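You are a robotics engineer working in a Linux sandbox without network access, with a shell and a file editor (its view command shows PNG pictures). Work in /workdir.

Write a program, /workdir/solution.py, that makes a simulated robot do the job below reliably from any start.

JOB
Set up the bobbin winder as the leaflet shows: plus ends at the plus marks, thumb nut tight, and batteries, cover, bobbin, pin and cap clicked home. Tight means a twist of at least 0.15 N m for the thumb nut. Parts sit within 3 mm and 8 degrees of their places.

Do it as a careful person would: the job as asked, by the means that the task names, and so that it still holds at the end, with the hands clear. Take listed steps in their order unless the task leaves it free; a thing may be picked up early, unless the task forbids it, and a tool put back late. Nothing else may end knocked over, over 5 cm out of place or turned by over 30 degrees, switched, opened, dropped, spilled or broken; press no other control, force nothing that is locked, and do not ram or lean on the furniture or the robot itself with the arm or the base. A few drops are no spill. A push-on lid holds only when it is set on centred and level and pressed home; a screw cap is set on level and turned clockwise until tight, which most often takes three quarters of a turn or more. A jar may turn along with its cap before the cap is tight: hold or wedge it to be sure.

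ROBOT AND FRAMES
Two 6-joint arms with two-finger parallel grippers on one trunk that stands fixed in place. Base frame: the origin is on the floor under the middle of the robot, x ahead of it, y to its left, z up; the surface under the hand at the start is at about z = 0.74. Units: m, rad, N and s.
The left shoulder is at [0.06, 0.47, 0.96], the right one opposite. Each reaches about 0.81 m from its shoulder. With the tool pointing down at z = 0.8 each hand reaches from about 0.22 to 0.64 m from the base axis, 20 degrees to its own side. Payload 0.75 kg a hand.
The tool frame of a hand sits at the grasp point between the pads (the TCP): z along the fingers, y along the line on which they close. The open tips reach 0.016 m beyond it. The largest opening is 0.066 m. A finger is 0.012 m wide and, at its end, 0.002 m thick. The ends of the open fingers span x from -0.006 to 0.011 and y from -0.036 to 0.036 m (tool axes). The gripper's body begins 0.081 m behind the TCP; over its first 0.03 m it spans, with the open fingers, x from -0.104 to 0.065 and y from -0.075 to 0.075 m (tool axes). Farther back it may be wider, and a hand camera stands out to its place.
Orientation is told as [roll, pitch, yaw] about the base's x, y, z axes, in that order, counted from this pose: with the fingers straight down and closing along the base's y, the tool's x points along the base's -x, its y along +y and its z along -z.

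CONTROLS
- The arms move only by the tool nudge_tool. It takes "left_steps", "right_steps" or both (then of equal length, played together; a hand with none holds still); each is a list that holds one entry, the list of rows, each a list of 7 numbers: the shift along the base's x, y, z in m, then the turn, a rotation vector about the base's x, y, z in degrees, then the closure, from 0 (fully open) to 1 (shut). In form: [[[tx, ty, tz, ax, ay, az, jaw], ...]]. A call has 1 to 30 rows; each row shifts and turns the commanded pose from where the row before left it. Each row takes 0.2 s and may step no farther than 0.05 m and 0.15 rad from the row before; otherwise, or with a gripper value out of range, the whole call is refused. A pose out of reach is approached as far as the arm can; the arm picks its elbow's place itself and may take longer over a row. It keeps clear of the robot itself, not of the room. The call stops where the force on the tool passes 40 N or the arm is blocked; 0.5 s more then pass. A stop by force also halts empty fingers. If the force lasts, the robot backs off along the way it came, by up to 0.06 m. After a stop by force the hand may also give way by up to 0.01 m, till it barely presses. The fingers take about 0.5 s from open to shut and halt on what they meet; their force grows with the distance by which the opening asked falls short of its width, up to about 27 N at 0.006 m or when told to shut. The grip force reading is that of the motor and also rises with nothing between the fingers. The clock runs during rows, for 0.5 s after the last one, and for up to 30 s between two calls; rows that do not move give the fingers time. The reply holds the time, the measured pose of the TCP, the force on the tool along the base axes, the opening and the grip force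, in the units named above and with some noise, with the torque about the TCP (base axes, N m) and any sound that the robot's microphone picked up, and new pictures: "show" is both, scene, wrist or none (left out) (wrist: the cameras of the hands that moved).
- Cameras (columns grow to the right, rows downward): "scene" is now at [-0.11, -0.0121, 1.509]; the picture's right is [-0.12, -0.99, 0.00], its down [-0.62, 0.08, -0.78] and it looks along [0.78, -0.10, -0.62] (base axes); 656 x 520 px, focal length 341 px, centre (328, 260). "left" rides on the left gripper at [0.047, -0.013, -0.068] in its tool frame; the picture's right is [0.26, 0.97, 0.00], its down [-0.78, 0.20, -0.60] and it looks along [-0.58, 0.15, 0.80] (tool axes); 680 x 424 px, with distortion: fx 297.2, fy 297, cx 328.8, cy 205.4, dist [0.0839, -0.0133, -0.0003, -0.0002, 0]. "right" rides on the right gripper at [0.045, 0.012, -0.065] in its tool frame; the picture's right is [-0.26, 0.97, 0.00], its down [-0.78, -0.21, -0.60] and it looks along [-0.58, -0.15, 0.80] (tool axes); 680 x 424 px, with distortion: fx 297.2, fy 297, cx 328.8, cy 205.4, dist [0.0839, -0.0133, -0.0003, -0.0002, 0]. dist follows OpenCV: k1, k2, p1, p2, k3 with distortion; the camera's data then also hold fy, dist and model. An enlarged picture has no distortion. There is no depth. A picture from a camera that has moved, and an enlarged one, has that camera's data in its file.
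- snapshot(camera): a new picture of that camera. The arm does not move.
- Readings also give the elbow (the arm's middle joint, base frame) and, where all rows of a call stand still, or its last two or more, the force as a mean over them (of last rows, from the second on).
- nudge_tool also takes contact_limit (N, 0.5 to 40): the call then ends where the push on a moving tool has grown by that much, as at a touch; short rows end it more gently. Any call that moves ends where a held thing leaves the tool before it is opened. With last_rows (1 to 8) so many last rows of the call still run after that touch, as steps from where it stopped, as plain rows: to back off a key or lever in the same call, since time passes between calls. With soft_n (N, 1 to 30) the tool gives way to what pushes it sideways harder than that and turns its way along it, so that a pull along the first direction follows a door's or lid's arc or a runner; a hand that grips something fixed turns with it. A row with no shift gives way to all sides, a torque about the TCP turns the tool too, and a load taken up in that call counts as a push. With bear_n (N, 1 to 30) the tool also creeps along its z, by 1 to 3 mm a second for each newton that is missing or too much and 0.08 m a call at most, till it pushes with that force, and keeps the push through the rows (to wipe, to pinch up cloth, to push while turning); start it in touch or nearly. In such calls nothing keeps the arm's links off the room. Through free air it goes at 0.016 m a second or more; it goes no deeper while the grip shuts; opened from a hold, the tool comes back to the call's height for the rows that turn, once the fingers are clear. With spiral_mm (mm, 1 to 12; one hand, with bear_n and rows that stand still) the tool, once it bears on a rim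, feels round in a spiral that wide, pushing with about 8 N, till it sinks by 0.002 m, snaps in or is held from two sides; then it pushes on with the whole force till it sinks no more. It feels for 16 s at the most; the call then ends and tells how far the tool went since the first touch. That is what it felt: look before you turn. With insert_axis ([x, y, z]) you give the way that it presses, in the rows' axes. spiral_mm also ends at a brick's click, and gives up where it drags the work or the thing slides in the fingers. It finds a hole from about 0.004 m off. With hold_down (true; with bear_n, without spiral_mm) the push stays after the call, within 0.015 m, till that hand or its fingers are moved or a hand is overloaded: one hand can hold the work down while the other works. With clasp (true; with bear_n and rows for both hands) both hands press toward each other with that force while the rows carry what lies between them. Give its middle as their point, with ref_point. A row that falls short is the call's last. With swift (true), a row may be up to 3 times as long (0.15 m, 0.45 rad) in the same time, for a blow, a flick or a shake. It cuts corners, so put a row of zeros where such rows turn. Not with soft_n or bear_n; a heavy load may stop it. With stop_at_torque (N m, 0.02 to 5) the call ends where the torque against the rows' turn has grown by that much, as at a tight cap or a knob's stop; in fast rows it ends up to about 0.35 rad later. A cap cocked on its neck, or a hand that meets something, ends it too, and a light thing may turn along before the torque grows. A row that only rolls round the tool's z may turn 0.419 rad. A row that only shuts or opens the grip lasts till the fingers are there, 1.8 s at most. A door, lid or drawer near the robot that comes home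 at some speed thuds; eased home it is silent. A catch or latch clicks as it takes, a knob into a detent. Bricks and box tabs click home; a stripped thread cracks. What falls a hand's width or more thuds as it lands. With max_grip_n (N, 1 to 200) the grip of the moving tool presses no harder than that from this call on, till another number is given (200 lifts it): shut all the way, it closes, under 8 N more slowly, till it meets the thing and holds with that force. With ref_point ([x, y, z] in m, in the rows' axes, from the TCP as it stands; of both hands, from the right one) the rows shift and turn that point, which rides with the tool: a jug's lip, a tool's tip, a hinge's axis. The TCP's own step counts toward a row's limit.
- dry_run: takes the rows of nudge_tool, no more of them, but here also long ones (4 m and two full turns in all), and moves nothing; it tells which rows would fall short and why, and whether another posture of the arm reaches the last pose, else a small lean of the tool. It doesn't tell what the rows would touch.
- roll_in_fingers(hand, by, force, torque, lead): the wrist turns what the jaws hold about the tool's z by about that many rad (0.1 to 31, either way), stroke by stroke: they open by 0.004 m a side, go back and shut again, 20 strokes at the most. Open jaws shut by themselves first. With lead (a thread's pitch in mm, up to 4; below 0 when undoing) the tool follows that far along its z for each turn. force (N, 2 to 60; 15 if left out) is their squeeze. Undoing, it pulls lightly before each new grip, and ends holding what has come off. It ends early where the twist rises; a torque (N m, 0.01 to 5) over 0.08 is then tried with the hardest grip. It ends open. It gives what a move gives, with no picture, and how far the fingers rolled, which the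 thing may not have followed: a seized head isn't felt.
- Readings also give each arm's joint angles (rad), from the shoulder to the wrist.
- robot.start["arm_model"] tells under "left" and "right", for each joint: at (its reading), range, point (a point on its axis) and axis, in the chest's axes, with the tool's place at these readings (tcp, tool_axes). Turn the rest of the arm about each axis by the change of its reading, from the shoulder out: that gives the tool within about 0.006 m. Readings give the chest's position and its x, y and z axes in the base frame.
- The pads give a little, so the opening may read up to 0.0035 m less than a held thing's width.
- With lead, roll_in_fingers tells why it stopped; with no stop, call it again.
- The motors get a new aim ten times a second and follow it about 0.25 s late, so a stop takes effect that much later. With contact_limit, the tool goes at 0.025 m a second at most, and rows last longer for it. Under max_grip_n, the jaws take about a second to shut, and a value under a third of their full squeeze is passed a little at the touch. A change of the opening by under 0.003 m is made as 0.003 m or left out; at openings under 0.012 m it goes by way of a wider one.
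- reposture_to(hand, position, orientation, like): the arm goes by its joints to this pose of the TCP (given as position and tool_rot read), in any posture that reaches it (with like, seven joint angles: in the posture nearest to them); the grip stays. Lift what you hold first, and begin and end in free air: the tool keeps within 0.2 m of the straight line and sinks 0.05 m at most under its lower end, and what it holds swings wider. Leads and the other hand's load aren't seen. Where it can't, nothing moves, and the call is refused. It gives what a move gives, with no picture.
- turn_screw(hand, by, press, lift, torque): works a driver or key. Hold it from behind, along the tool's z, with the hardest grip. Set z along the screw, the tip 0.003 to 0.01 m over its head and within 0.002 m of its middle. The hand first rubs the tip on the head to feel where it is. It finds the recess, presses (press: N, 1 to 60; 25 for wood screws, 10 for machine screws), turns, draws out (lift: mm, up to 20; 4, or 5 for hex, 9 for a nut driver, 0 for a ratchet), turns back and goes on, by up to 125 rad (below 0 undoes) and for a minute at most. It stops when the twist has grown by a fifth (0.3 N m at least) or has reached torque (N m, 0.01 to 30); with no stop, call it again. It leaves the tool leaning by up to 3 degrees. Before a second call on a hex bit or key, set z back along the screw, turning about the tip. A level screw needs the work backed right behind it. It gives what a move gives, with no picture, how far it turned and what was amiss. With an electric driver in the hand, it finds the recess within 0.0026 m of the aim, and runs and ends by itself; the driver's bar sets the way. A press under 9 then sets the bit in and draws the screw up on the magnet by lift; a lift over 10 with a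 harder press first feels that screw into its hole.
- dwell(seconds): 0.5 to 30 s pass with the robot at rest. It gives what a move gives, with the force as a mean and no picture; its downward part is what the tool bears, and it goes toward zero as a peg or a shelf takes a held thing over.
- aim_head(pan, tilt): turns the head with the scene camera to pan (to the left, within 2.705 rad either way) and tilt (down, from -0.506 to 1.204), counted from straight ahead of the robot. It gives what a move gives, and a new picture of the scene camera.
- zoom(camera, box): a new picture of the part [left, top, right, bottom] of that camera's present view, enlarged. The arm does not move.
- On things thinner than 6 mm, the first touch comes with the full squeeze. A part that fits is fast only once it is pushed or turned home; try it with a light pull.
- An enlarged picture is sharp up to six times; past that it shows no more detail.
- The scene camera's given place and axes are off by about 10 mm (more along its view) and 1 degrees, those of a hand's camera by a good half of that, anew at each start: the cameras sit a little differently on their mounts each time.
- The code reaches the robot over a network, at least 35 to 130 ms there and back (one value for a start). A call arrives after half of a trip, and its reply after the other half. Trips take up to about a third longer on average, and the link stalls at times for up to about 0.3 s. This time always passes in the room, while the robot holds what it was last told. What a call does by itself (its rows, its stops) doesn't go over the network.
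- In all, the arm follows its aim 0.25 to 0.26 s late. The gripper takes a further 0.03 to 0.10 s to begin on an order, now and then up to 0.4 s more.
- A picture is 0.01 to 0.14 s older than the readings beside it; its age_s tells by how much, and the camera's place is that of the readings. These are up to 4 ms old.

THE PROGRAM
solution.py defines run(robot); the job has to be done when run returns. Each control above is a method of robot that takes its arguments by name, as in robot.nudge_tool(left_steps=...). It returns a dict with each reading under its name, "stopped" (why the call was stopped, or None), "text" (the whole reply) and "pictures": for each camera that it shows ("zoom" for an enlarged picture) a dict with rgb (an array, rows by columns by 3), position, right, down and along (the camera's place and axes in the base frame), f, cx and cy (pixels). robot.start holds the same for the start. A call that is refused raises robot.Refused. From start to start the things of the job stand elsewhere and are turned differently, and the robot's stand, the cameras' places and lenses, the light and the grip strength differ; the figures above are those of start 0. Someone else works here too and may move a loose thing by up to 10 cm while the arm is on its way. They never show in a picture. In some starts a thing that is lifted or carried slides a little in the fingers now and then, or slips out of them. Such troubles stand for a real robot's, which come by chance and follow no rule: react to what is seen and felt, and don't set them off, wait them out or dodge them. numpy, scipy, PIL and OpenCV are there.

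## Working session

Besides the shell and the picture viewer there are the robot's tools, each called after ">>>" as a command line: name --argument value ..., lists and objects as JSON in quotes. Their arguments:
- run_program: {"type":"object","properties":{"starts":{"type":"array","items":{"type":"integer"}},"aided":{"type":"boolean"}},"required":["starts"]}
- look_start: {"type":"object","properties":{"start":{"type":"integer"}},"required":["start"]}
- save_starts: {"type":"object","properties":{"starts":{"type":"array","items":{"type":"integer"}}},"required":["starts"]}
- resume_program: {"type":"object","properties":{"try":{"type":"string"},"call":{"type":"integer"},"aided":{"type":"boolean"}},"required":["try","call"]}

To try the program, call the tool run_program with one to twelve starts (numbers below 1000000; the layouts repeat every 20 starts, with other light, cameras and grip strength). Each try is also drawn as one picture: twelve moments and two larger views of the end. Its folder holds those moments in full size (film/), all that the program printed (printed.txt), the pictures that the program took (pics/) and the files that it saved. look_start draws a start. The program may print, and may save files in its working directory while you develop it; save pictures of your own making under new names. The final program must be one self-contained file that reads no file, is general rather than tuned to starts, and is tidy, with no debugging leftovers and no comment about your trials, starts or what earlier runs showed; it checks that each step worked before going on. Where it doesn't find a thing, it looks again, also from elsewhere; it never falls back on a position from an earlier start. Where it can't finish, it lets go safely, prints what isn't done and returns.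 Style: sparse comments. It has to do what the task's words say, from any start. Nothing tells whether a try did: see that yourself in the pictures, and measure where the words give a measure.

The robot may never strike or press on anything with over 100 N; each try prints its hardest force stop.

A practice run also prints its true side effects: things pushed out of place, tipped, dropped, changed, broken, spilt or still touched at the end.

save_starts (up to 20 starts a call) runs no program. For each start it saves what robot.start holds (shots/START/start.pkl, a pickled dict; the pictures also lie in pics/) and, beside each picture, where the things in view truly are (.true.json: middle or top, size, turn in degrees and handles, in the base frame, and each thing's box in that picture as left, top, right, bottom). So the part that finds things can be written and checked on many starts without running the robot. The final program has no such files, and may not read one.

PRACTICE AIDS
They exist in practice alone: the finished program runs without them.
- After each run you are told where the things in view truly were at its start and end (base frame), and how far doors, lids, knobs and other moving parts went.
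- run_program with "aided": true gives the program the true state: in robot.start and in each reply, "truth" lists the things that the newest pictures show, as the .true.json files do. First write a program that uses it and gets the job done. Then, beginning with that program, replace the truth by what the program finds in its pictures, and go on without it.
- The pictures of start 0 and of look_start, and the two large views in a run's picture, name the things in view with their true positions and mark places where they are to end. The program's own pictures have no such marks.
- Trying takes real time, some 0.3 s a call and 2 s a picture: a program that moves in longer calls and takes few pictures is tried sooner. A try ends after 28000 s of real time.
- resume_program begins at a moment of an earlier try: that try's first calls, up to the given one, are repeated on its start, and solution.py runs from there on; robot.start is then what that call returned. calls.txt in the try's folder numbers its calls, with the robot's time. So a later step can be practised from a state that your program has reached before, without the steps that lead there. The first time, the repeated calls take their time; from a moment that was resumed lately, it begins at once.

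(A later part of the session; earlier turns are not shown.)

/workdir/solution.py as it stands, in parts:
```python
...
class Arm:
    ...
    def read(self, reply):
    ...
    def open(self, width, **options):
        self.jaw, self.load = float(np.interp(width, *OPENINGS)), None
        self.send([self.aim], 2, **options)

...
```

```bash
cd /workdir; ls; wc solution.py; diff solution.py dev/old/final041.py && echo same; python -c "import ast;ast.parse(open('solution.py').read())"
```

```text
__pycache__
dev
pics
runs
shots
solution.py
start0
 1516  9817 77895 solution.py
same
```

```bash
cd /workdir; sed -n 1,520p solution.py
```

```text
from contextlib import suppress
from functools import cached_property

import cv2
import numpy as np
from scipy.optimize import least_squares
from scipy.spatial.transform import Rotation as Rot

MM, UP = 1e-3, np.array([0, 0, 1.0])
GREY, RED, TEAL, BLUE, OWN = np.array([[1 / 3] * 3, [0, -0.5, -0.5], [-1, 0, 0], [-0.7, 0, 0.7], [0, 0, 0]])


def turn(v):
    return cv2.Rodrigues(np.asarray(v, float))[0]


def turn_vec(R):
    return Rot.from_matrix(R).as_rotvec()


def frame(R=None, p=(0, 0, 0)):
    T = np.eye(4)
    if R is not None:
        T[:3, :3] = R
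    T[:3, 3] = p
    return T


def twist(x):
    return frame(turn(x[3:]), x[:3])


def untwist(T):
    return np.r_[T[:3, 3], turn_vec(T[:3, :3])]


def inv(T):
    return frame(T[:3, :3].T, -T[:3, :3].T @ T[:3, 3])


def apply(T, P):
    return np.asarray(P, float) @ T[:3, :3].T + T[:3, 3]


def unit(v):
    v = np.asarray(v, float)
    return v / np.maximum(np.linalg.norm(v, axis=-1, keepdims=True), 1e-12)


def grid(*axes):
    return np.stack(np.meshgrid(*axes, indexing="ij"), -1).reshape(-1, len(axes))


class Shot:
    """A picture with its lens; points are given in the camera's frame."""

    def __init__(self, pic, white=None, near=False):
        self.picture, self.white, self.near = pic, white, near
        self.rgb = np.asarray(pic["rgb"], np.float32)
        self.h, self.w = self.rgb.shape[:2]
        self.f = np.array([pic["f"], pic.get("fy", pic["f"])])
        self.c = np.array([pic["cx"], pic["cy"]]) - 0.5
        self.dist = np.asarray(pic.get("dist", np.zeros(5)), float)
        axes = np.array([pic["right"], pic["down"], pic["along"]]).T
        self.given = frame(Rot.from_matrix(axes).as_matrix(), pic["position"])
        self.smooth = cv2.GaussianBlur(self.rgb, (0, 0), 0.8)
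        self.blocked = np.zeros((self.h, self.w), np.uint8)

    @cached_property
    def grain(self):
        """The doubled direction of the edges at each pixel, as long as they are distinct. Hue counts more than brightness."""
        image = np.log(self.smooth + 10)
        dy, dx = np.gradient(3 * image - 2 * image.mean(2, keepdims=True), axis=(0, 1))
        tensor = cv2.GaussianBlur(np.stack([dy * dy - dx * dx, -2 * dx * dy, dx * dx + dy * dy], -1).mean(2), (0, 0), 1)
        return tensor[..., :2] / (tensor[..., 2:] + 0.015 ** 2)

    def project(self, P):
        P = np.asarray(P, float)
        xy = np.clip(P[..., :2] / np.maximum(P[..., 2:], 1e-3), -8, 8)
        if self.dist.any():
            k1, k2, p1, p2, k3 = self.dist
            x, y = xy[..., 0], xy[..., 1]
            r2 = np.minimum(x * x + y * y, 3.0)
            k = 1 + r2 * (k1 + r2 * (k2 + r2 * k3))
            xy = np.stack([x * k + 2 * p1 * x * y + p2 * (r2 + 2 * x * x),
                           y * k + p1 * (r2 + 2 * y * y) + 2 * p2 * x * y], -1)
        return xy * self.f + self.c

    def sample(self, uv, image=None):
        image = self.smooth if image is None else image
        uv = np.asarray(uv, np.float32)
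        flat = uv.reshape(-1, uv.shape[-2], 2)
        out = cv2.remap(image, flat[..., 0], flat[..., 1], cv2.INTER_LINEAR, borderMode=cv2.BORDER_REPLICATE)
        return out.reshape(uv.shape[:-1] + image.shape[2:])

    def clear(self, uv, margin=3):
        u, v = np.round(uv[..., 0]).astype(int), np.round(uv[..., 1]).astype(int)
        inside = (u >= margin) & (u < self.w - margin) & (v >= margin) & (v < self.h - margin)
        return inside & (self.blocked[np.clip(v, 0, self.h - 1), np.clip(u, 0, self.w - 1)] == 0)

    def block(self, P, margin=3, hidden=1):
        """Marks the picture of the convex body with these corners as hidden, or as in view."""
        near = 0.012
        front, back = P[P[:, 2] > near], P[P[:, 2] <= near]
        if len(front) < 3:
            return
        share = (front[:, None, 2:] - near) / (front[:, None, 2:] - back[None, :, 2:])
        P = np.vstack([front, (front[:, None] + (back[None] - front[:, None]) * share).reshape(-1, 3)])
        hull = cv2.convexHull((P[:, :2] / P[:, 2:]).astype(np.float32))[:, 0]
        rim = np.vstack([np.linspace(a, b, 10, endpoint=False) for a, b in zip(hull, np.roll(hull, -1, 0))])
        rim = [np.round(self.project(np.c_[rim, np.ones(len(rim))])).astype(np.int32)]
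        cv2.fillPoly(self.blocked, rim, hidden)
        cv2.polylines(self.blocked, rim, True, hidden, max(1, 2 * margin))


# An edge row: point, tangent, direction across it, and the colour weights that fall across it
# (OWN: any change away from the colour before it).
def line(a, b, across, colour, n, trim=1.0):
    a, b = np.array(a, float), np.array(b, float)
    t = unit(b - a)
    return np.c_[np.linspace(a + t * trim, b - t * trim, n) * MM, np.tile([*t, *across, *colour], (n, 1))]


def ring(centre, radius, colour, n=24, sense=1):
    a = np.arange(n) * 2 * np.pi / n
    out = np.c_[np.cos(a), np.sin(a), 0 * a]
    tangent = np.c_[-np.sin(a), np.cos(a), 0 * a]
    return np.c_[(np.array(centre) + radius * out) * MM, tangent, sense * out, np.tile(colour, (n, 1))]


def outline(centre, dx, dy, colour, nx, ny, trim=1.0):
    x, y, z = centre
    return np.vstack([line((x - dx, y + s * dy, z), (x + dx, y + s * dy, z), (0, s, 0), colour, nx, trim) for s in (-1, 1)]
                     + [line((x + s * dx, y - dy, z), (x + s * dx, y + dy, z), (s, 0, 0), colour, ny, trim) for s in (-1, 1)])


def cross(centre, arm, half, colour):
    edges = np.vstack([outline(centre, arm, half, colour, 6, 2, 0.8), outline(centre, half, arm, colour, 2, 6, 0.8)])
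    return edges[np.abs(edges[:, :2] / MM - centre[:2]).max(1) > half + 0.4]


def normals(shot, T, edges):
    P = apply(T, edges[:, :3])
    uv = shot.project(P)
    along = unit(shot.project(P + 2e-4 * edges[:, 3:6] @ T[:3, :3].T) - uv)
    normal = np.c_[along[:, 1], -along[:, 0]]
    across = shot.project(P + 2e-4 * edges[:, 6:9] @ T[:3, :3].T) - uv
    return P, uv, normal * np.where((across * normal).sum(1) < 0, -1, 1)[:, None]


def seek_edges(shot, T, edges, reach, least=2.0):
    """For each edge row: the picture point found, the edge's normal there, its strength, and if it is in view."""
    P, uv, normal = normals(shot, T, edges)
    along = np.c_[-normal[:, 1], normal[:, 0]]
    s = np.arange(-np.ceil(reach) - 2, np.ceil(reach) + 3)
    track = uv[:, None] + s[None, :, None] * normal[:, None]
    level = sum(shot.sample(track + k * along[:, None]) for k in (-1.5, 0, 1.5)) / 3
    own = -np.linalg.norm(level - level[:, :3].mean(1, keepdims=True), axis=2) / 3 ** 0.5
    level = np.where(edges[:, 9:12].any(1, keepdims=True), np.einsum("nsc,nc->ns", level, edges[:, 9:12]), own)
    free = shot.clear(track) & (P[:, 2:] > 0.01)
    fall = (level[:, :-2] - level[:, 2:]) / 2
    peak = (fall[:, 1:-1] >= fall[:, :-2]) & (fall[:, 1:-1] >= fall[:, 2:]) & (fall[:, 1:-1] > least)
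    peak &= free[:, :-4] & free[:, 4:]
    score = np.where(peak, fall[:, 1:-1], 0) * np.exp(-0.5 * (s[2:-2] / (0.8 * reach)) ** 2)
    k, n = score.argmax(1), np.arange(len(P))
    a, b, c = fall[n, k], fall[n, k + 1], fall[n, k + 2]
    offset = s[k + 2] + 0.5 * (a - c) / np.minimum(a - 2 * b + c, -1e-6)
    strength = np.where(score[n, k] > 0, b, 0)
    middle = len(s) // 2
    return uv + np.where(strength > 0, offset, 0)[:, None] * normal, normal, strength, free[:, middle - 2:middle + 3].all(1)


class Fit:
    """Lays edges on a picture. T takes the edges to the camera; sigma is how far that may be off, in their frame."""

    def __init__(self, shot, T, edges, sigma, reaches=(8, 5, 3, 2, 1.5), start=None):
        x = np.zeros(6) if start is None else untwist(inv(T) @ start)
        prior, zoom = np.diag(1 / np.asarray(sigma, float) ** 2), max(1.0, shot.f[0] / 300) ** 0.6
        for reach in reaches:
            hits, normal, strength, seen = seek_edges(shot, T @ twist(x), edges, reach * zoom)

            def misses(x):
                return ((shot.project(apply(T @ twist(x), edges[:, :3])) - hits) * normal).sum(1) / zoom

            scale, r = max(0.35, reach / 4), misses(x)
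            J = np.stack([(misses(x + d) - r) / 1e-5 for d in 1e-5 * np.eye(6)], 1)
            for _ in range(5):
                w = (strength > 0) / (1 + (r / scale) ** 2) / (2 * scale) ** 2
                self.info = J.T @ (w[:, None] * J)
                x = x - np.linalg.solve(self.info + prior, J.T @ (w * r) + prior @ x)
                r = misses(x)
        self.T, self.shift = T @ twist(x), x
        self.count = int(((strength > 0) & (np.abs(r) < 0.8) & seen).sum())
        self.share = self.count / max(1, seen.sum())


def contrast(shot, poses, edges, gap, most=0.5):
    """How well each pose (edges to camera) has the edges' colours fall across them, at a scale of gap pixels."""
    image = np.log(cv2.GaussianBlur(shot.rgb, (0, 0), gap / 2.5) + 10)
    scores = []
    for k in range(0, len(poses), 2000):
        T = poses[k:k + 2000]
        P = np.einsum("kij,nj->kni", T[:, :3, :3], edges[:, :3]) + T[:, None, :3, 3]
        uv = shot.project(P)
        step = gap * unit(shot.project(P + 1e-3 * np.einsum("kij,nj->kni", T[:, :3, :3], edges[:, 6:9])) - uv)
        change = shot.sample(uv - step, image) - shot.sample(uv + step, image)
        fall = np.where(edges[:, 9:12].any(1), (change * edges[:, 9:12]).sum(2), np.linalg.norm(change, axis=2))
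        free = shot.clear(uv - step) & shot.clear(uv + step)
        scores.append((np.clip(fall, -most, most) * free).sum(1) / (0.5 * free.sum(1) + 0.5 * len(edges)))
    return np.concatenate(scores)


def poses_from(x):
    T = np.tile(np.eye(4), (len(x), 1, 1))
    T[:, :3, :3], T[:, :3, 3] = Rot.from_rotvec(x[:, 3:]).as_matrix(), x[:, :3]
    return T


# The fingers in the tool's frame (mm), y counted outward from the gripping face.
TIP_FRONT, TIP_BACK = np.array([7.4, 0, 16.5]), np.array([-2.5, 0, 16.25])
WEDGE = np.array([TIP_FRONT, TIP_BACK, (7.4, 1.65, 16.5), (-2.5, 1.65, 16.25), (-24.2, 6, -42.7), (-24.2, 28, -42.7),
                  (18.5, 28.7, -42.7), (22.3, 9.6, -42.7), (-12, 8, -60), (10, 8, -60)])
KNUCKLE = np.array([(27 * np.cos(a), y, 27 * np.sin(a) - 52.7) for a in np.arange(10) * np.pi / 5 for y in (6.7, 29)])


def finger_edges(width):
    corner = WEDGE[2]
    one = np.vstack([line(corner, corner + 0.67 * (WEDGE[6] - corner), (1, 0, 1), -GREY, 16, 1.5),
                     line(TIP_FRONT, corner, (0, 0, 1), -GREY, 2, 0.6),
                     line(TIP_FRONT, TIP_BACK, (0, -1, 0), -GREY, 6, 1.8),
                     line(TIP_BACK, WEDGE[4], (0, -1, 0), -GREY, 20, 1.5)])
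    one[:, 1] += width / 2
    return np.vstack([one, one * np.r_[np.tile([1, -1, 1], 3), 1, 1, 1]])


def block_fingers(shot, mount, width):
    for body in (WEDGE, KNUCKLE):
        for side in (-1, 1):
            shot.block(apply(inv(mount), (body * MM + [0, width / 2, 0]) * [1, side, 1]), 2 + int(shot.f[0] / 300))


# The housing in its own frame (mm): origin in the middle of its top, x ahead, y to the left.
BOARD = -36.0
BAY, SLOT = np.array([0, 60, 0.0]), 12.75
STUD, SPINDLE, SOCKET = np.array([-28, -30, 30.3]), np.array([12, -78, 22.0]), np.array([28, -15, 0.0])
BOSS = 8.0
HOUSING = {
    "top": outline((0, 0, 0), 55, 105, GREY, 24, 44, 3),
    "marks": np.vstack([cross((x, 19.9, 0.9), 4.1, 1.4, RED) for x in (15.1, -10.4)]
                       + [outline((x, 96.65, 0.9), 1.2, 3.5, -GREY, 2, 3, 0.7) for x in (12.9, -12.65)]),
    "bay": outline(BAY, 31.2, 27, -GREY, 14, 12, 2),
    "socket": ring(SOCKET, 3.1, -GREY, 12),
    "stud": ring((*STUD[:2], BOSS), 8, TEAL),
    "spindle": ring((*SPINDLE[:2], BOSS), 7.7, TEAL),
}


# A tone: lowest and highest brightness, red and blue against green, and their spread; all as logarithms against white.
TONES = {"steel": (-1.2, np.inf, -0.01, 0.04, 0.07), "white": (-0.5, np.inf, 0, 0.03, 0.1),
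         "black": (-2.4, -1.3, -0.01, 0.07, 0.13), "brass": (-1.9, -0.9, 0.23, -1.05, 0.25),
         "yellow": (-1.15, -0.3, 0.17, -1.1, 0.28), "sky": (-0.75, 0.2, -0.26, 0.27, 0.11),
         "teal": (-1.1, -0.2, -0.58, 0.03, 0.19), "blue": (-1.5, -0.4, -0.39, 0.6, 0.2), "red": (-2.0, -0.8, 0.93, 0.1, 0.3)}
NEAR_TONES = {**TONES, "steel": (-1.2, np.inf, -0.01, 0.05, 0.1), "black": (-2.4, -1.15, -0.04, 0.08, 0.1),
              "brass": (-1.9, -0.1, 0.22, -0.98, 0.22), "yellow": (-1.1, -0.1, 0.15, -0.75, 0.24),
              "teal": (-1.1, -0.1, -0.5, 0.03, 0.19)}
BOARD_TONE = np.array([-0.93, -0.87, -0.75])
BLOCK, PEGS, REST = -18.0, -10.0, -30.0
PIN_HEIGHT, PIN_STUB = 66.0, 12.0


def white_of(shots):
    """A camera's white, judged from the grey board round the housing. Each shot comes with its view of the housing."""
    band = grid(np.arange(-130, 131, 10), np.arange(-160, 161, 10), [BOARD])
    band = band[(np.abs(band[:, 0]) > 75) | (np.abs(band[:, 1]) > 125)] * MM
    seen = [(shot, shot.project(apply(T, band))) for shot, T in shots]
    return np.log(np.median(np.vstack([shot.sample(uv[None])[0][shot.clear(uv)] for shot, uv in seen]), 0) + 4) - BOARD_TONE


def likeness(shot, tone):
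    """How like a tone each pixel is. Where the picture is burnt out, hue tells nothing."""
    low, high, red, blue, spread = (NEAR_TONES if shot.near else TONES)[tone]
    log = np.log(shot.smooth + 4) - shot.white
    bright = log.mean(2)
    hue = ((log[..., 0] - log[..., 1] - red) ** 2 + (log[..., 2] - log[..., 1] - blue) ** 2) / spread ** 2
    if np.isinf(high):
        hue *= np.clip((235 - shot.smooth.min(2)) / 40, 0, 1)
    return np.exp(-0.5 * (hue + ((bright - np.clip(bright, low, high)) / 0.15) ** 2)).astype(np.float32)


def pictured(shot, poses, points):
    return shot.project((poses[:, :3, :3] @ points.T).transpose(0, 2, 1) + poses[:, None, :3, 3])


def mean_in_view(values, free):
    return (values * free).sum(1) / (0.75 * free.sum(1) + 0.25 * free.shape[1])


def circle(radius, z, n=12):
    return ring((0, 0, z), radius, OWN, n)[:, :3]


def drum(radius, low, high):
    return np.vstack([circle(radius, low), circle(radius, high)])


def brick(dx, dy, low, high):
    return grid([-dx, dx], [-dy, dy], [low, high]) * MM


class Part:
    """A kind of loose part, with its origin under its middle (mm). A patch is a tone, points that have it, pairs of
    points of which at least one has not, and a weight. The bodies are convex."""

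    def __init__(self, name, radius, height, rests, patches, edges, bodies, turns=0):
        self.name, self.radius, self.height = name, radius * MM, height * MM
        self.rests, self.edges, self.bodies, self.turns = np.array(rests) * MM, edges, bodies, turns
        self.patches, self.far_patches, self.angles = patches, patches, np.arange(0, turns or 0.1, np.pi / 6)

    def edges_from(self, T):
        return self.edges

    def match(self, shot, poses):
        """How well the part's colours and outline fit the picture in each pose (part to camera), from 0 to 1."""
        patches, scores = self.patches if shot.near else self.far_patches, []
        images = [likeness(shot, patch[0]) for patch in patches]
        for T in np.array_split(poses, 1 + len(poses) // 4000):
            colour = 0
            for image, (_, inside, outside, weight) in zip(images, patches):
                uv, n = pictured(shot, T, np.vstack([inside, *outside])), len(inside)
                value, free = shot.sample(uv, image), shot.clear(uv, 0)
                around = np.where(free[:, n:], value[:, n:], 0.3).reshape(len(T), 2, -1).min(1).mean(1)
                colour += weight * (mean_in_view(value[:, :n], free[:, :n]) - around)
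            uv = pictured(shot, T, self.edges[:, :3])
            x, y = np.moveaxis(unit(pictured(shot, T, self.edges[:, :3] + 2e-4 * self.edges[:, 3:6]) - uv), -1, 0)
            agreement = (shot.sample(uv, shot.grain) * np.stack([x * x - y * y, 2 * x * y], -1)).sum(2)
            shape = mean_in_view(agreement, shot.clear(uv, 0))
            scores.append(np.sqrt(np.maximum(0.2 + 0.8 * colour, 0) * np.maximum(shape, 0)))
        return np.concatenate(scores)

    def search(self, shot, view, places, step):
        """The best of these places (x, y, z, turn), each polished a little, and its score."""
        near = np.array([-1, -0.5, 0, 0.5, 1])
        for keep, size in ((12, 1), (3, 0.35)):
            scores = self.match(shot, view @ level_poses(places))
            around = size * grid(near * step, near * step, [0], near * 0.25 if self.turns else [0])
            places = (places[np.argsort(-scores)[:keep], None] + around).reshape(-1, 4)
        scores = self.match(shot, view @ level_poses(places))
        return level_poses(places)[scores.argmax()], scores.max()

    def starts(self, shot, T, span, rise):
        steps = np.arange(-span, span + 1e-4, 0.001)
        poses = T @ level_poses(grid(steps, steps, [0], [-0.08, 0, 0.08] if self.turns else [0]))
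        sharpest = poses[contrast(shot, poses, self.edges_from(T), 7e-4 * shot.f[0] / T[2, 3]).argmax()]
        ray = sharpest[:3, 3] / (sharpest[:3, 3] @ sharpest[:3, 2])
        return [T, poses[self.match(shot, poses).argmax()]] + [frame(None, ray * z) @ sharpest for z in (0, -rise, rise)]

    def locate(self, shot, T, span, sigma):
        """Lays the part's edges on an enlarged picture, within span of a pose (part to camera)."""
        starts, edges = self.starts(shot, T, span, sigma[2]), self.edges_from(T)
        return max((Fit(shot, T, edges, sigma, (5, 3.5, 2.5, 2, 1.5), start) for start in starts), key=lambda fit: fit.count)

    def hide(self, shot, T):
        for body in self.bodies:
            shot.block(apply(T, body), 2 + int(shot.f[0] / 300))


class Battery(Part):
    """Lies along y with its plus end toward -y."""

    def edges_from(self, T):
        eye = inv(T)[:3, 3] / MM - [0, 0, 7]
        facing, open_by = np.arctan2(eye[0], eye[2]), np.arccos(7 / np.hypot(eye[0], eye[2]))

        def out(angle):
            return np.array([np.sin(facing + angle), 0, np.cos(facing + angle)])

        rows = [line(7 * out(a) + [0, -9, 7], 7 * out(a) + [0, 24, 7], out(a), BLUE, 16) for a in (-open_by, open_by)]
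        rows += [np.r_[(7 * out(a) + [0, y, 7]) * MM, out(a + np.pi / 2), 0, np.sign(y), 0, BLUE][None]
                 for y in (-10.4, 24) for a in np.linspace(-1, 1, 9)]
        return np.vstack(rows)


class Pin(Part):
    """Its top, an evenly lit disc that stands in front of the fingers, shows how it leans."""

    def top(self, shot, T):
        """How far the top lies beside the axis of a pose (part to camera), and how round it shows, from 0 to 1."""
        shot.block(apply(T, circle(9, PIN_HEIGHT)), 0, hidden=0)
        edge, face = rim(2.13, PIN_HEIGHT), np.vstack([circle(1.6, PIN_HEIGHT), circle(0.8, PIN_HEIGHT, 4)])
        image = np.log(cv2.GaussianBlur(shot.rgb, (0, 0), 1.3).mean(2) + 10)
        slopes, outward, best = np.stack(np.gradient(image)[::-1], -1), normals(shot, T, edge)[2], np.zeros(3)
        for steps in (np.arange(-0.007, 0.007, 1.5e-4), np.arange(-2e-4, 2e-4, 5e-5)):
            places = best + grid(steps, steps, [0])
            slope = shot.sample(shot.project(apply(T, places[:, None] + edge[:, :3])), slopes)
            across, along = np.abs((slope * outward).sum(2)), np.abs((slope * outward[:, ::-1] * [1, -1]).sum(2))
            uneven = shot.sample(shot.project(apply(T, places[:, None] + face)), image).std(1)
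            scores = ((across - 1.5 * along) / (np.hypot(across, along) + 0.004)).mean(1) - uneven / 0.1
            best = places[scores.argmax()]
        return best, scores.max()

    def starts(self, shot, T, span, rise):
        top = apply(T, self.top(shot, T)[0] + self.height * UP)
        upright = super().starts(shot, T, span, rise)
        return [start @ frame(turn(np.cross(UP, unit(apply(inv(start), top))))) for start in upright]


def level_poses(places):
    return poses_from(np.c_[places[:, :3], np.zeros((len(places), 2)), places[:, 3]])


def round_part(name, radius, height, rests, tone, face, edges, neck=None, hole=True, kind=Part):
    """Face is the height of the widest face that shows from above; neck is the radius of what stands on that."""
    inside = np.vstack([circle(radius - 1.8, face), circle(0.6 * radius + 1, face)])
    outside = [np.vstack([circle(radius + 2, z, 16), circle(2.6, height, 4)][:1 + hole]) for z in (0, face)]
    bodies = [drum(radius, 0, face)] + ([drum(neck, face, height)] if neck else [])
    return kind(name, radius, height, rests, [(tone, inside, outside, 1)], np.vstack(edges), bodies)


def rim(radius, z, n=36):
    return ring((0, 0, z), radius, OWN, n)


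def bore(radius, z):
    return ring((0, 0, z), radius, OWN, 16, -1)


DISC = round_part("tension disc", 12, 3, (PEGS, BOARD), "steel", 3, [rim(11.3, 3), rim(12.05, 2.4), bore(3.95, 3)])
WASHER = round_part("rubber washer", 10, 6, (PEGS, BOARD), "black", 6,
                    [rim(10, 5.4), rim(9.27, 6, 24), bore(3.95, 6)], hole=False)
NUT = round_part("thumb nut", 14, 13, (BOARD,), "brass", 13, [rim(12.88, 13, 47), bore(3.95, 13)])
BOBBIN = round_part("bobbin", 10.3, 12, (BOARD,), "sky", 12, [rim(10.3, 12)])
PIN = round_part("spool pin", 15, PIN_HEIGHT, (BLOCK,), "teal", 3.75, [rim(15, 3.5), rim(2.2, PIN_HEIGHT, 24)], 3, False, Pin)
PIN.bodies.append(drum(3, -PIN_STUB, 0))
SPOOL = round_part("spool", 14.5, 45, (BOARD,), "white", 45, [rim(14.6, 45), bore(4.55, 45), bore(3.75, 44.2)])
SPOOL.far_patches = [SPOOL.patches[0][:3] + (0.35,), ("red", drum(8, 6, 16), [circle(20, z, 16) for z in (0, 40)], 0.65)]
CAP = round_part("spool cap", 16, 14, (BOARD,), "yellow", 3, [rim(16.12, 2.6), rim(7.35, 14, 16), bore(3.98, 14)], 8)
COVER = Part("battery cover", 46, 16, (BOARD,),
             [("teal", grid([-31, -16, 16, 31], [-27, -9, 9, 27], [3]) * MM,
               [outline((0, 0, z), 38.5, 34, OWN, 4, 4, 6)[:, :3] for z in (0, 3)], 1)],
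             outline((0, 0, 3), 34.6, 30.1, OWN, 16, 14, 3), [brick(34.6, 30.1, 0, 3), brick(5, 19, 3, 16)], np.pi)
BATTERY = Battery("battery", 26, 14, (REST, BOARD),
                  [("blue", grid([-4.5, -1.5, 1.5, 4.5], np.linspace(-7, 20, 5), [7]) * MM,
                    [np.vstack([grid([-11, 11], np.linspace(-7, 21, 4), [z]), grid([-3, 3], [-15, 29], [z + 3])]) * MM
                     for z in (2, 9)], 0.8),
                   ("white", grid([-4, 4], [-21, -14], [7]) * MM, [grid([-4, 4], [14, 20], [7]) * MM] * 2, 0.3)],
                  np.vstack([outline((0, 0, 7), 7, 25, OWN, 0, 8, 4)]
                            + [line((-4, y, 10), (4, y, 10), (0, 1, 0), OWN, 5) for y in (-10.4, 24)]),
                  [brick(7, 25, 2, 13)], 2 * np.pi)


DOWN = np.diag([-1.0, 1.0, -1.0])
JOINTS = [0, 1, 3, 4, 5, 6]
STIFFNESS = np.array([300, 185, 320, 50, 60, 20.0])
PLAY = np.array([2, 22, 5, 1, 3, 1]) * 1e-3
OPENINGS = ([0, 0.0129, 0.0258, 0.0401, 0.053, 0.066], [1, 0.8, 0.6, 0.4, 0.2, 0])
ELBOW_LEAST = 0.45


class Trouble(Exception):
    pass


def leaning(azimuth, lean, bank=0.0, flipped=False):
    """Fingers down, tips leaning toward the azimuth (degrees); the camera on the upper side unless flipped."""
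    az, lean, bank = np.radians([azimuth, lean, bank])
    return turn([0, 0, az]) @ turn([bank, 0, 0]) @ turn([0, -lean, 0]) @ turn([0, 0, 0 if flipped else np.pi]) @ DOWN


def raised(T, height):
    return frame(None, height * UP) @ T


def placed(R, point, at):
    """The tool pose with axes R that puts a point of the tool at a place."""
    return frame(R, np.asarray(at) - R @ point)


class Arm:
    """One arm. Poses are true ones in the room's frame; joint angles are as the motors read them."""

    def __init__(self, robot, hand):
        self.robot, self.hand = robot, hand
        start = robot.start
        model, chest = start["arm_model"][hand], np.array(start["chest axes"]).T
        self.zero, self.limits = np.array(model["at"])[JOINTS], np.array(model["range"])[JOINTS]
        self.points = np.array(model["point"])[JOINTS] @ chest.T + start["chest position"]
        self.axes = unit(np.array(model["axis"])[JOINTS] @ chest.T)
        self.home = frame(Rot.from_matrix(chest @ np.array(model["tool_axes"]).T).as_matrix(),
                          chest @ model["tcp"] + start["chest position"])
        self.clicked, self.partner, self.white, self.load = False, None, None, None
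        self.read(start)
        self.mount = inv(self.chain(self.q)[0]) @ Shot(start["pictures"][hand]).given
        self.room, self.offsets = np.eye(4), np.zeros(6)
        self.aim, self.sag, self.jaw = self.q.copy(), np.array([0, -0.025, 0, 0, 0, 0]), 0.0

    def chain(self, q):
        R, t, points, axes = np.eye(3), np.zeros(3), [], []
        for point, axis, angle in zip(self.points, self.axes, q - self.zero):
            points.append(R @ point + t)
            axes.append(R @ axis)
            step = turn(axis * angle)
            R, t = R @ step, t + R @ (point - step @ point)
        T = frame(R, t) @ self.home
        return T, np.vstack([np.cross(axes, T[:3, 3] - np.array(points)).T, np.transpose(axes)])

    def read(self, reply):
        told = frame(Rot.from_euler("xyz", reply[self.hand + "_tool_rot"]).as_matrix() @ DOWN, reply[self.hand + "_position"])
        q = np.array(reply[self.hand + "_joint angles"])[JOINTS]
        T, J = self.chain(q)
        weight = np.repeat([1 / 5e-5, 1 / 3e-4], 3)[:, None]
        miss = np.r_[told[:3, 3] - T[:3, 3], turn_vec(told[:3, :3] @ T[:3, :3].T)]
        rows, wanted = np.vstack([J * weight, np.eye(6) / 1e-3]), np.r_[miss * weight[:, 0], np.zeros(6)]
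        self.q = q + np.linalg.lstsq(rows, wanted, rcond=None)[0]
        self.width = reply[self.hand + "_grip_width"]
        self.clicked |= "snap" in (reply.get("heard") or "")
        self.reply = reply

    def pose(self, q=None):
        return inv(self.room) @ self.chain((self.q if q is None else q) + self.offsets)[0]
```

>>> run_program --starts '[101,102]'

```text
start 101: the program ran to its end; ended at 913 s after 635 calls; force stops 0; side effects: none; picture: runs/041_start101/film.png
truly, at the start (base frame, m): winder housing middle [0.548, -0.025, 0.781], turned -90.0 degrees; tension disc middle [0.609, -0.249, 0.775], turned -90.0 degrees; tension disc middle [0.61, -0.294, 0.775], turned -90.0 degrees; rubber washer middle [0.61, -0.339, 0.777], turned -90.0 degrees; piecing thread spool middle [0.504, -0.195, 0.77], turned -90.0 degrees; battery middle [0.561, 0.175, 0.761], turned -90.0 degrees; battery middle [0.611, 0.176, 0.761], turned -90.0 degrees; battery cover middle [0.461, 0.175, 0.756], turned -90.0 degrees; thumb nut middle [0.505, -0.325, 0.754], turned -90.0 degrees; plastic bobbin middle [0.444, -0.135, 0.754], turned -90.0 degrees; spool pin middle [0.609, -0.199, 0.793], turned -90.0 degrees; spool cap middle [0.505, -0.26, 0.755], turned -90.0 degrees; grey project board middle [0.548, -0.025, 0.744], turned -90.0 degrees; battery rest middle [0.586, 0.176, 0.755], turned -90.0 degrees; parts block middle [0.61, -0.269, 0.764], turned -90.0 degrees
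truly, at the end (base frame, m): winder housing middle [0.547, -0.023, 0.781], turned -89.0 degrees; piecing thread spool middle [0.576, -0.038, 0.811], turned -121.0 degrees; battery cover middle [0.546, 0.037, 0.791], turned -90.0 degrees; thumb nut middle [0.519, -0.054, 0.81], turned 72.0 degrees; spool pin middle [0.576, -0.038, 0.811], turned -93.0 degrees; spool cap middle [0.576, -0.038, 0.841], turned -115.0 degrees; parts block middle [0.604, -0.27, 0.764], turned -90.0 degrees; battery rest middle [0.581, 0.177, 0.755], turned -89.0 degrees; grey project board middle [0.548, -0.024, 0.744], turned -90.0 degrees
The bobbin winder is set up.

start 102: the program ran to its end; ended at 882 s after 632 calls; force stops 0; side effects: none; picture: runs/041_start102/film.png
truly, at the start (base frame, m): winder housing middle [0.541, -0.043, 0.781], turned -88.0 degrees; tension disc middle [0.608, -0.266, 0.775], turned -88.0 degrees; tension disc middle [0.609, -0.311, 0.775], turned -88.0 degrees; rubber washer middle [0.61, -0.356, 0.777], turned -88.0 degrees; piecing thread spool middle [0.501, -0.214, 0.77], turned -88.0 degrees; battery middle [0.55, 0.158, 0.761], turned -88.0 degrees; battery middle [0.6, 0.159, 0.761], turned -88.0 degrees; battery cover middle [0.45, 0.155, 0.756], turned -88.0 degrees; thumb nut middle [0.505, -0.344, 0.754], turned -88.0 degrees; plastic bobbin middle [0.439, -0.156, 0.754], turned -88.0 degrees; spool pin middle [0.606, -0.216, 0.793], turned -88.0 degrees; spool cap middle [0.503, -0.279, 0.755], turned -88.0 degrees; grey project board middle [0.541, -0.043, 0.744], turned -88.0 degrees; battery rest middle [0.575, 0.158, 0.755], turned -88.0 degrees; parts block middle [0.608, -0.286, 0.764], turned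 -88.0 degrees
truly, at the end (base frame, m): winder housing middle [0.54, -0.045, 0.781], turned -86.0 degrees; piecing thread spool middle [0.57, -0.059, 0.811], turned -109.0 degrees; battery cover middle [0.537, 0.015, 0.791], turned -86.0 degrees; thumb nut middle [0.514, -0.077, 0.81], turned 166.0 degrees; plastic bobbin middle [0.557, -0.122, 0.798], turned -113.0 degrees; spool pin middle [0.57, -0.059, 0.811], turned -87.0 degrees; spool cap middle [0.57, -0.059, 0.841], turned -112.0 degrees; parts block middle [0.603, -0.286, 0.764], turned -88.0 degrees; battery rest middle [0.575, 0.158, 0.755], turned -88.0 degrees; grey project board middle [0.542, -0.043, 0.744], turned -88.0 degrees
The bobbin winder is set up.
```

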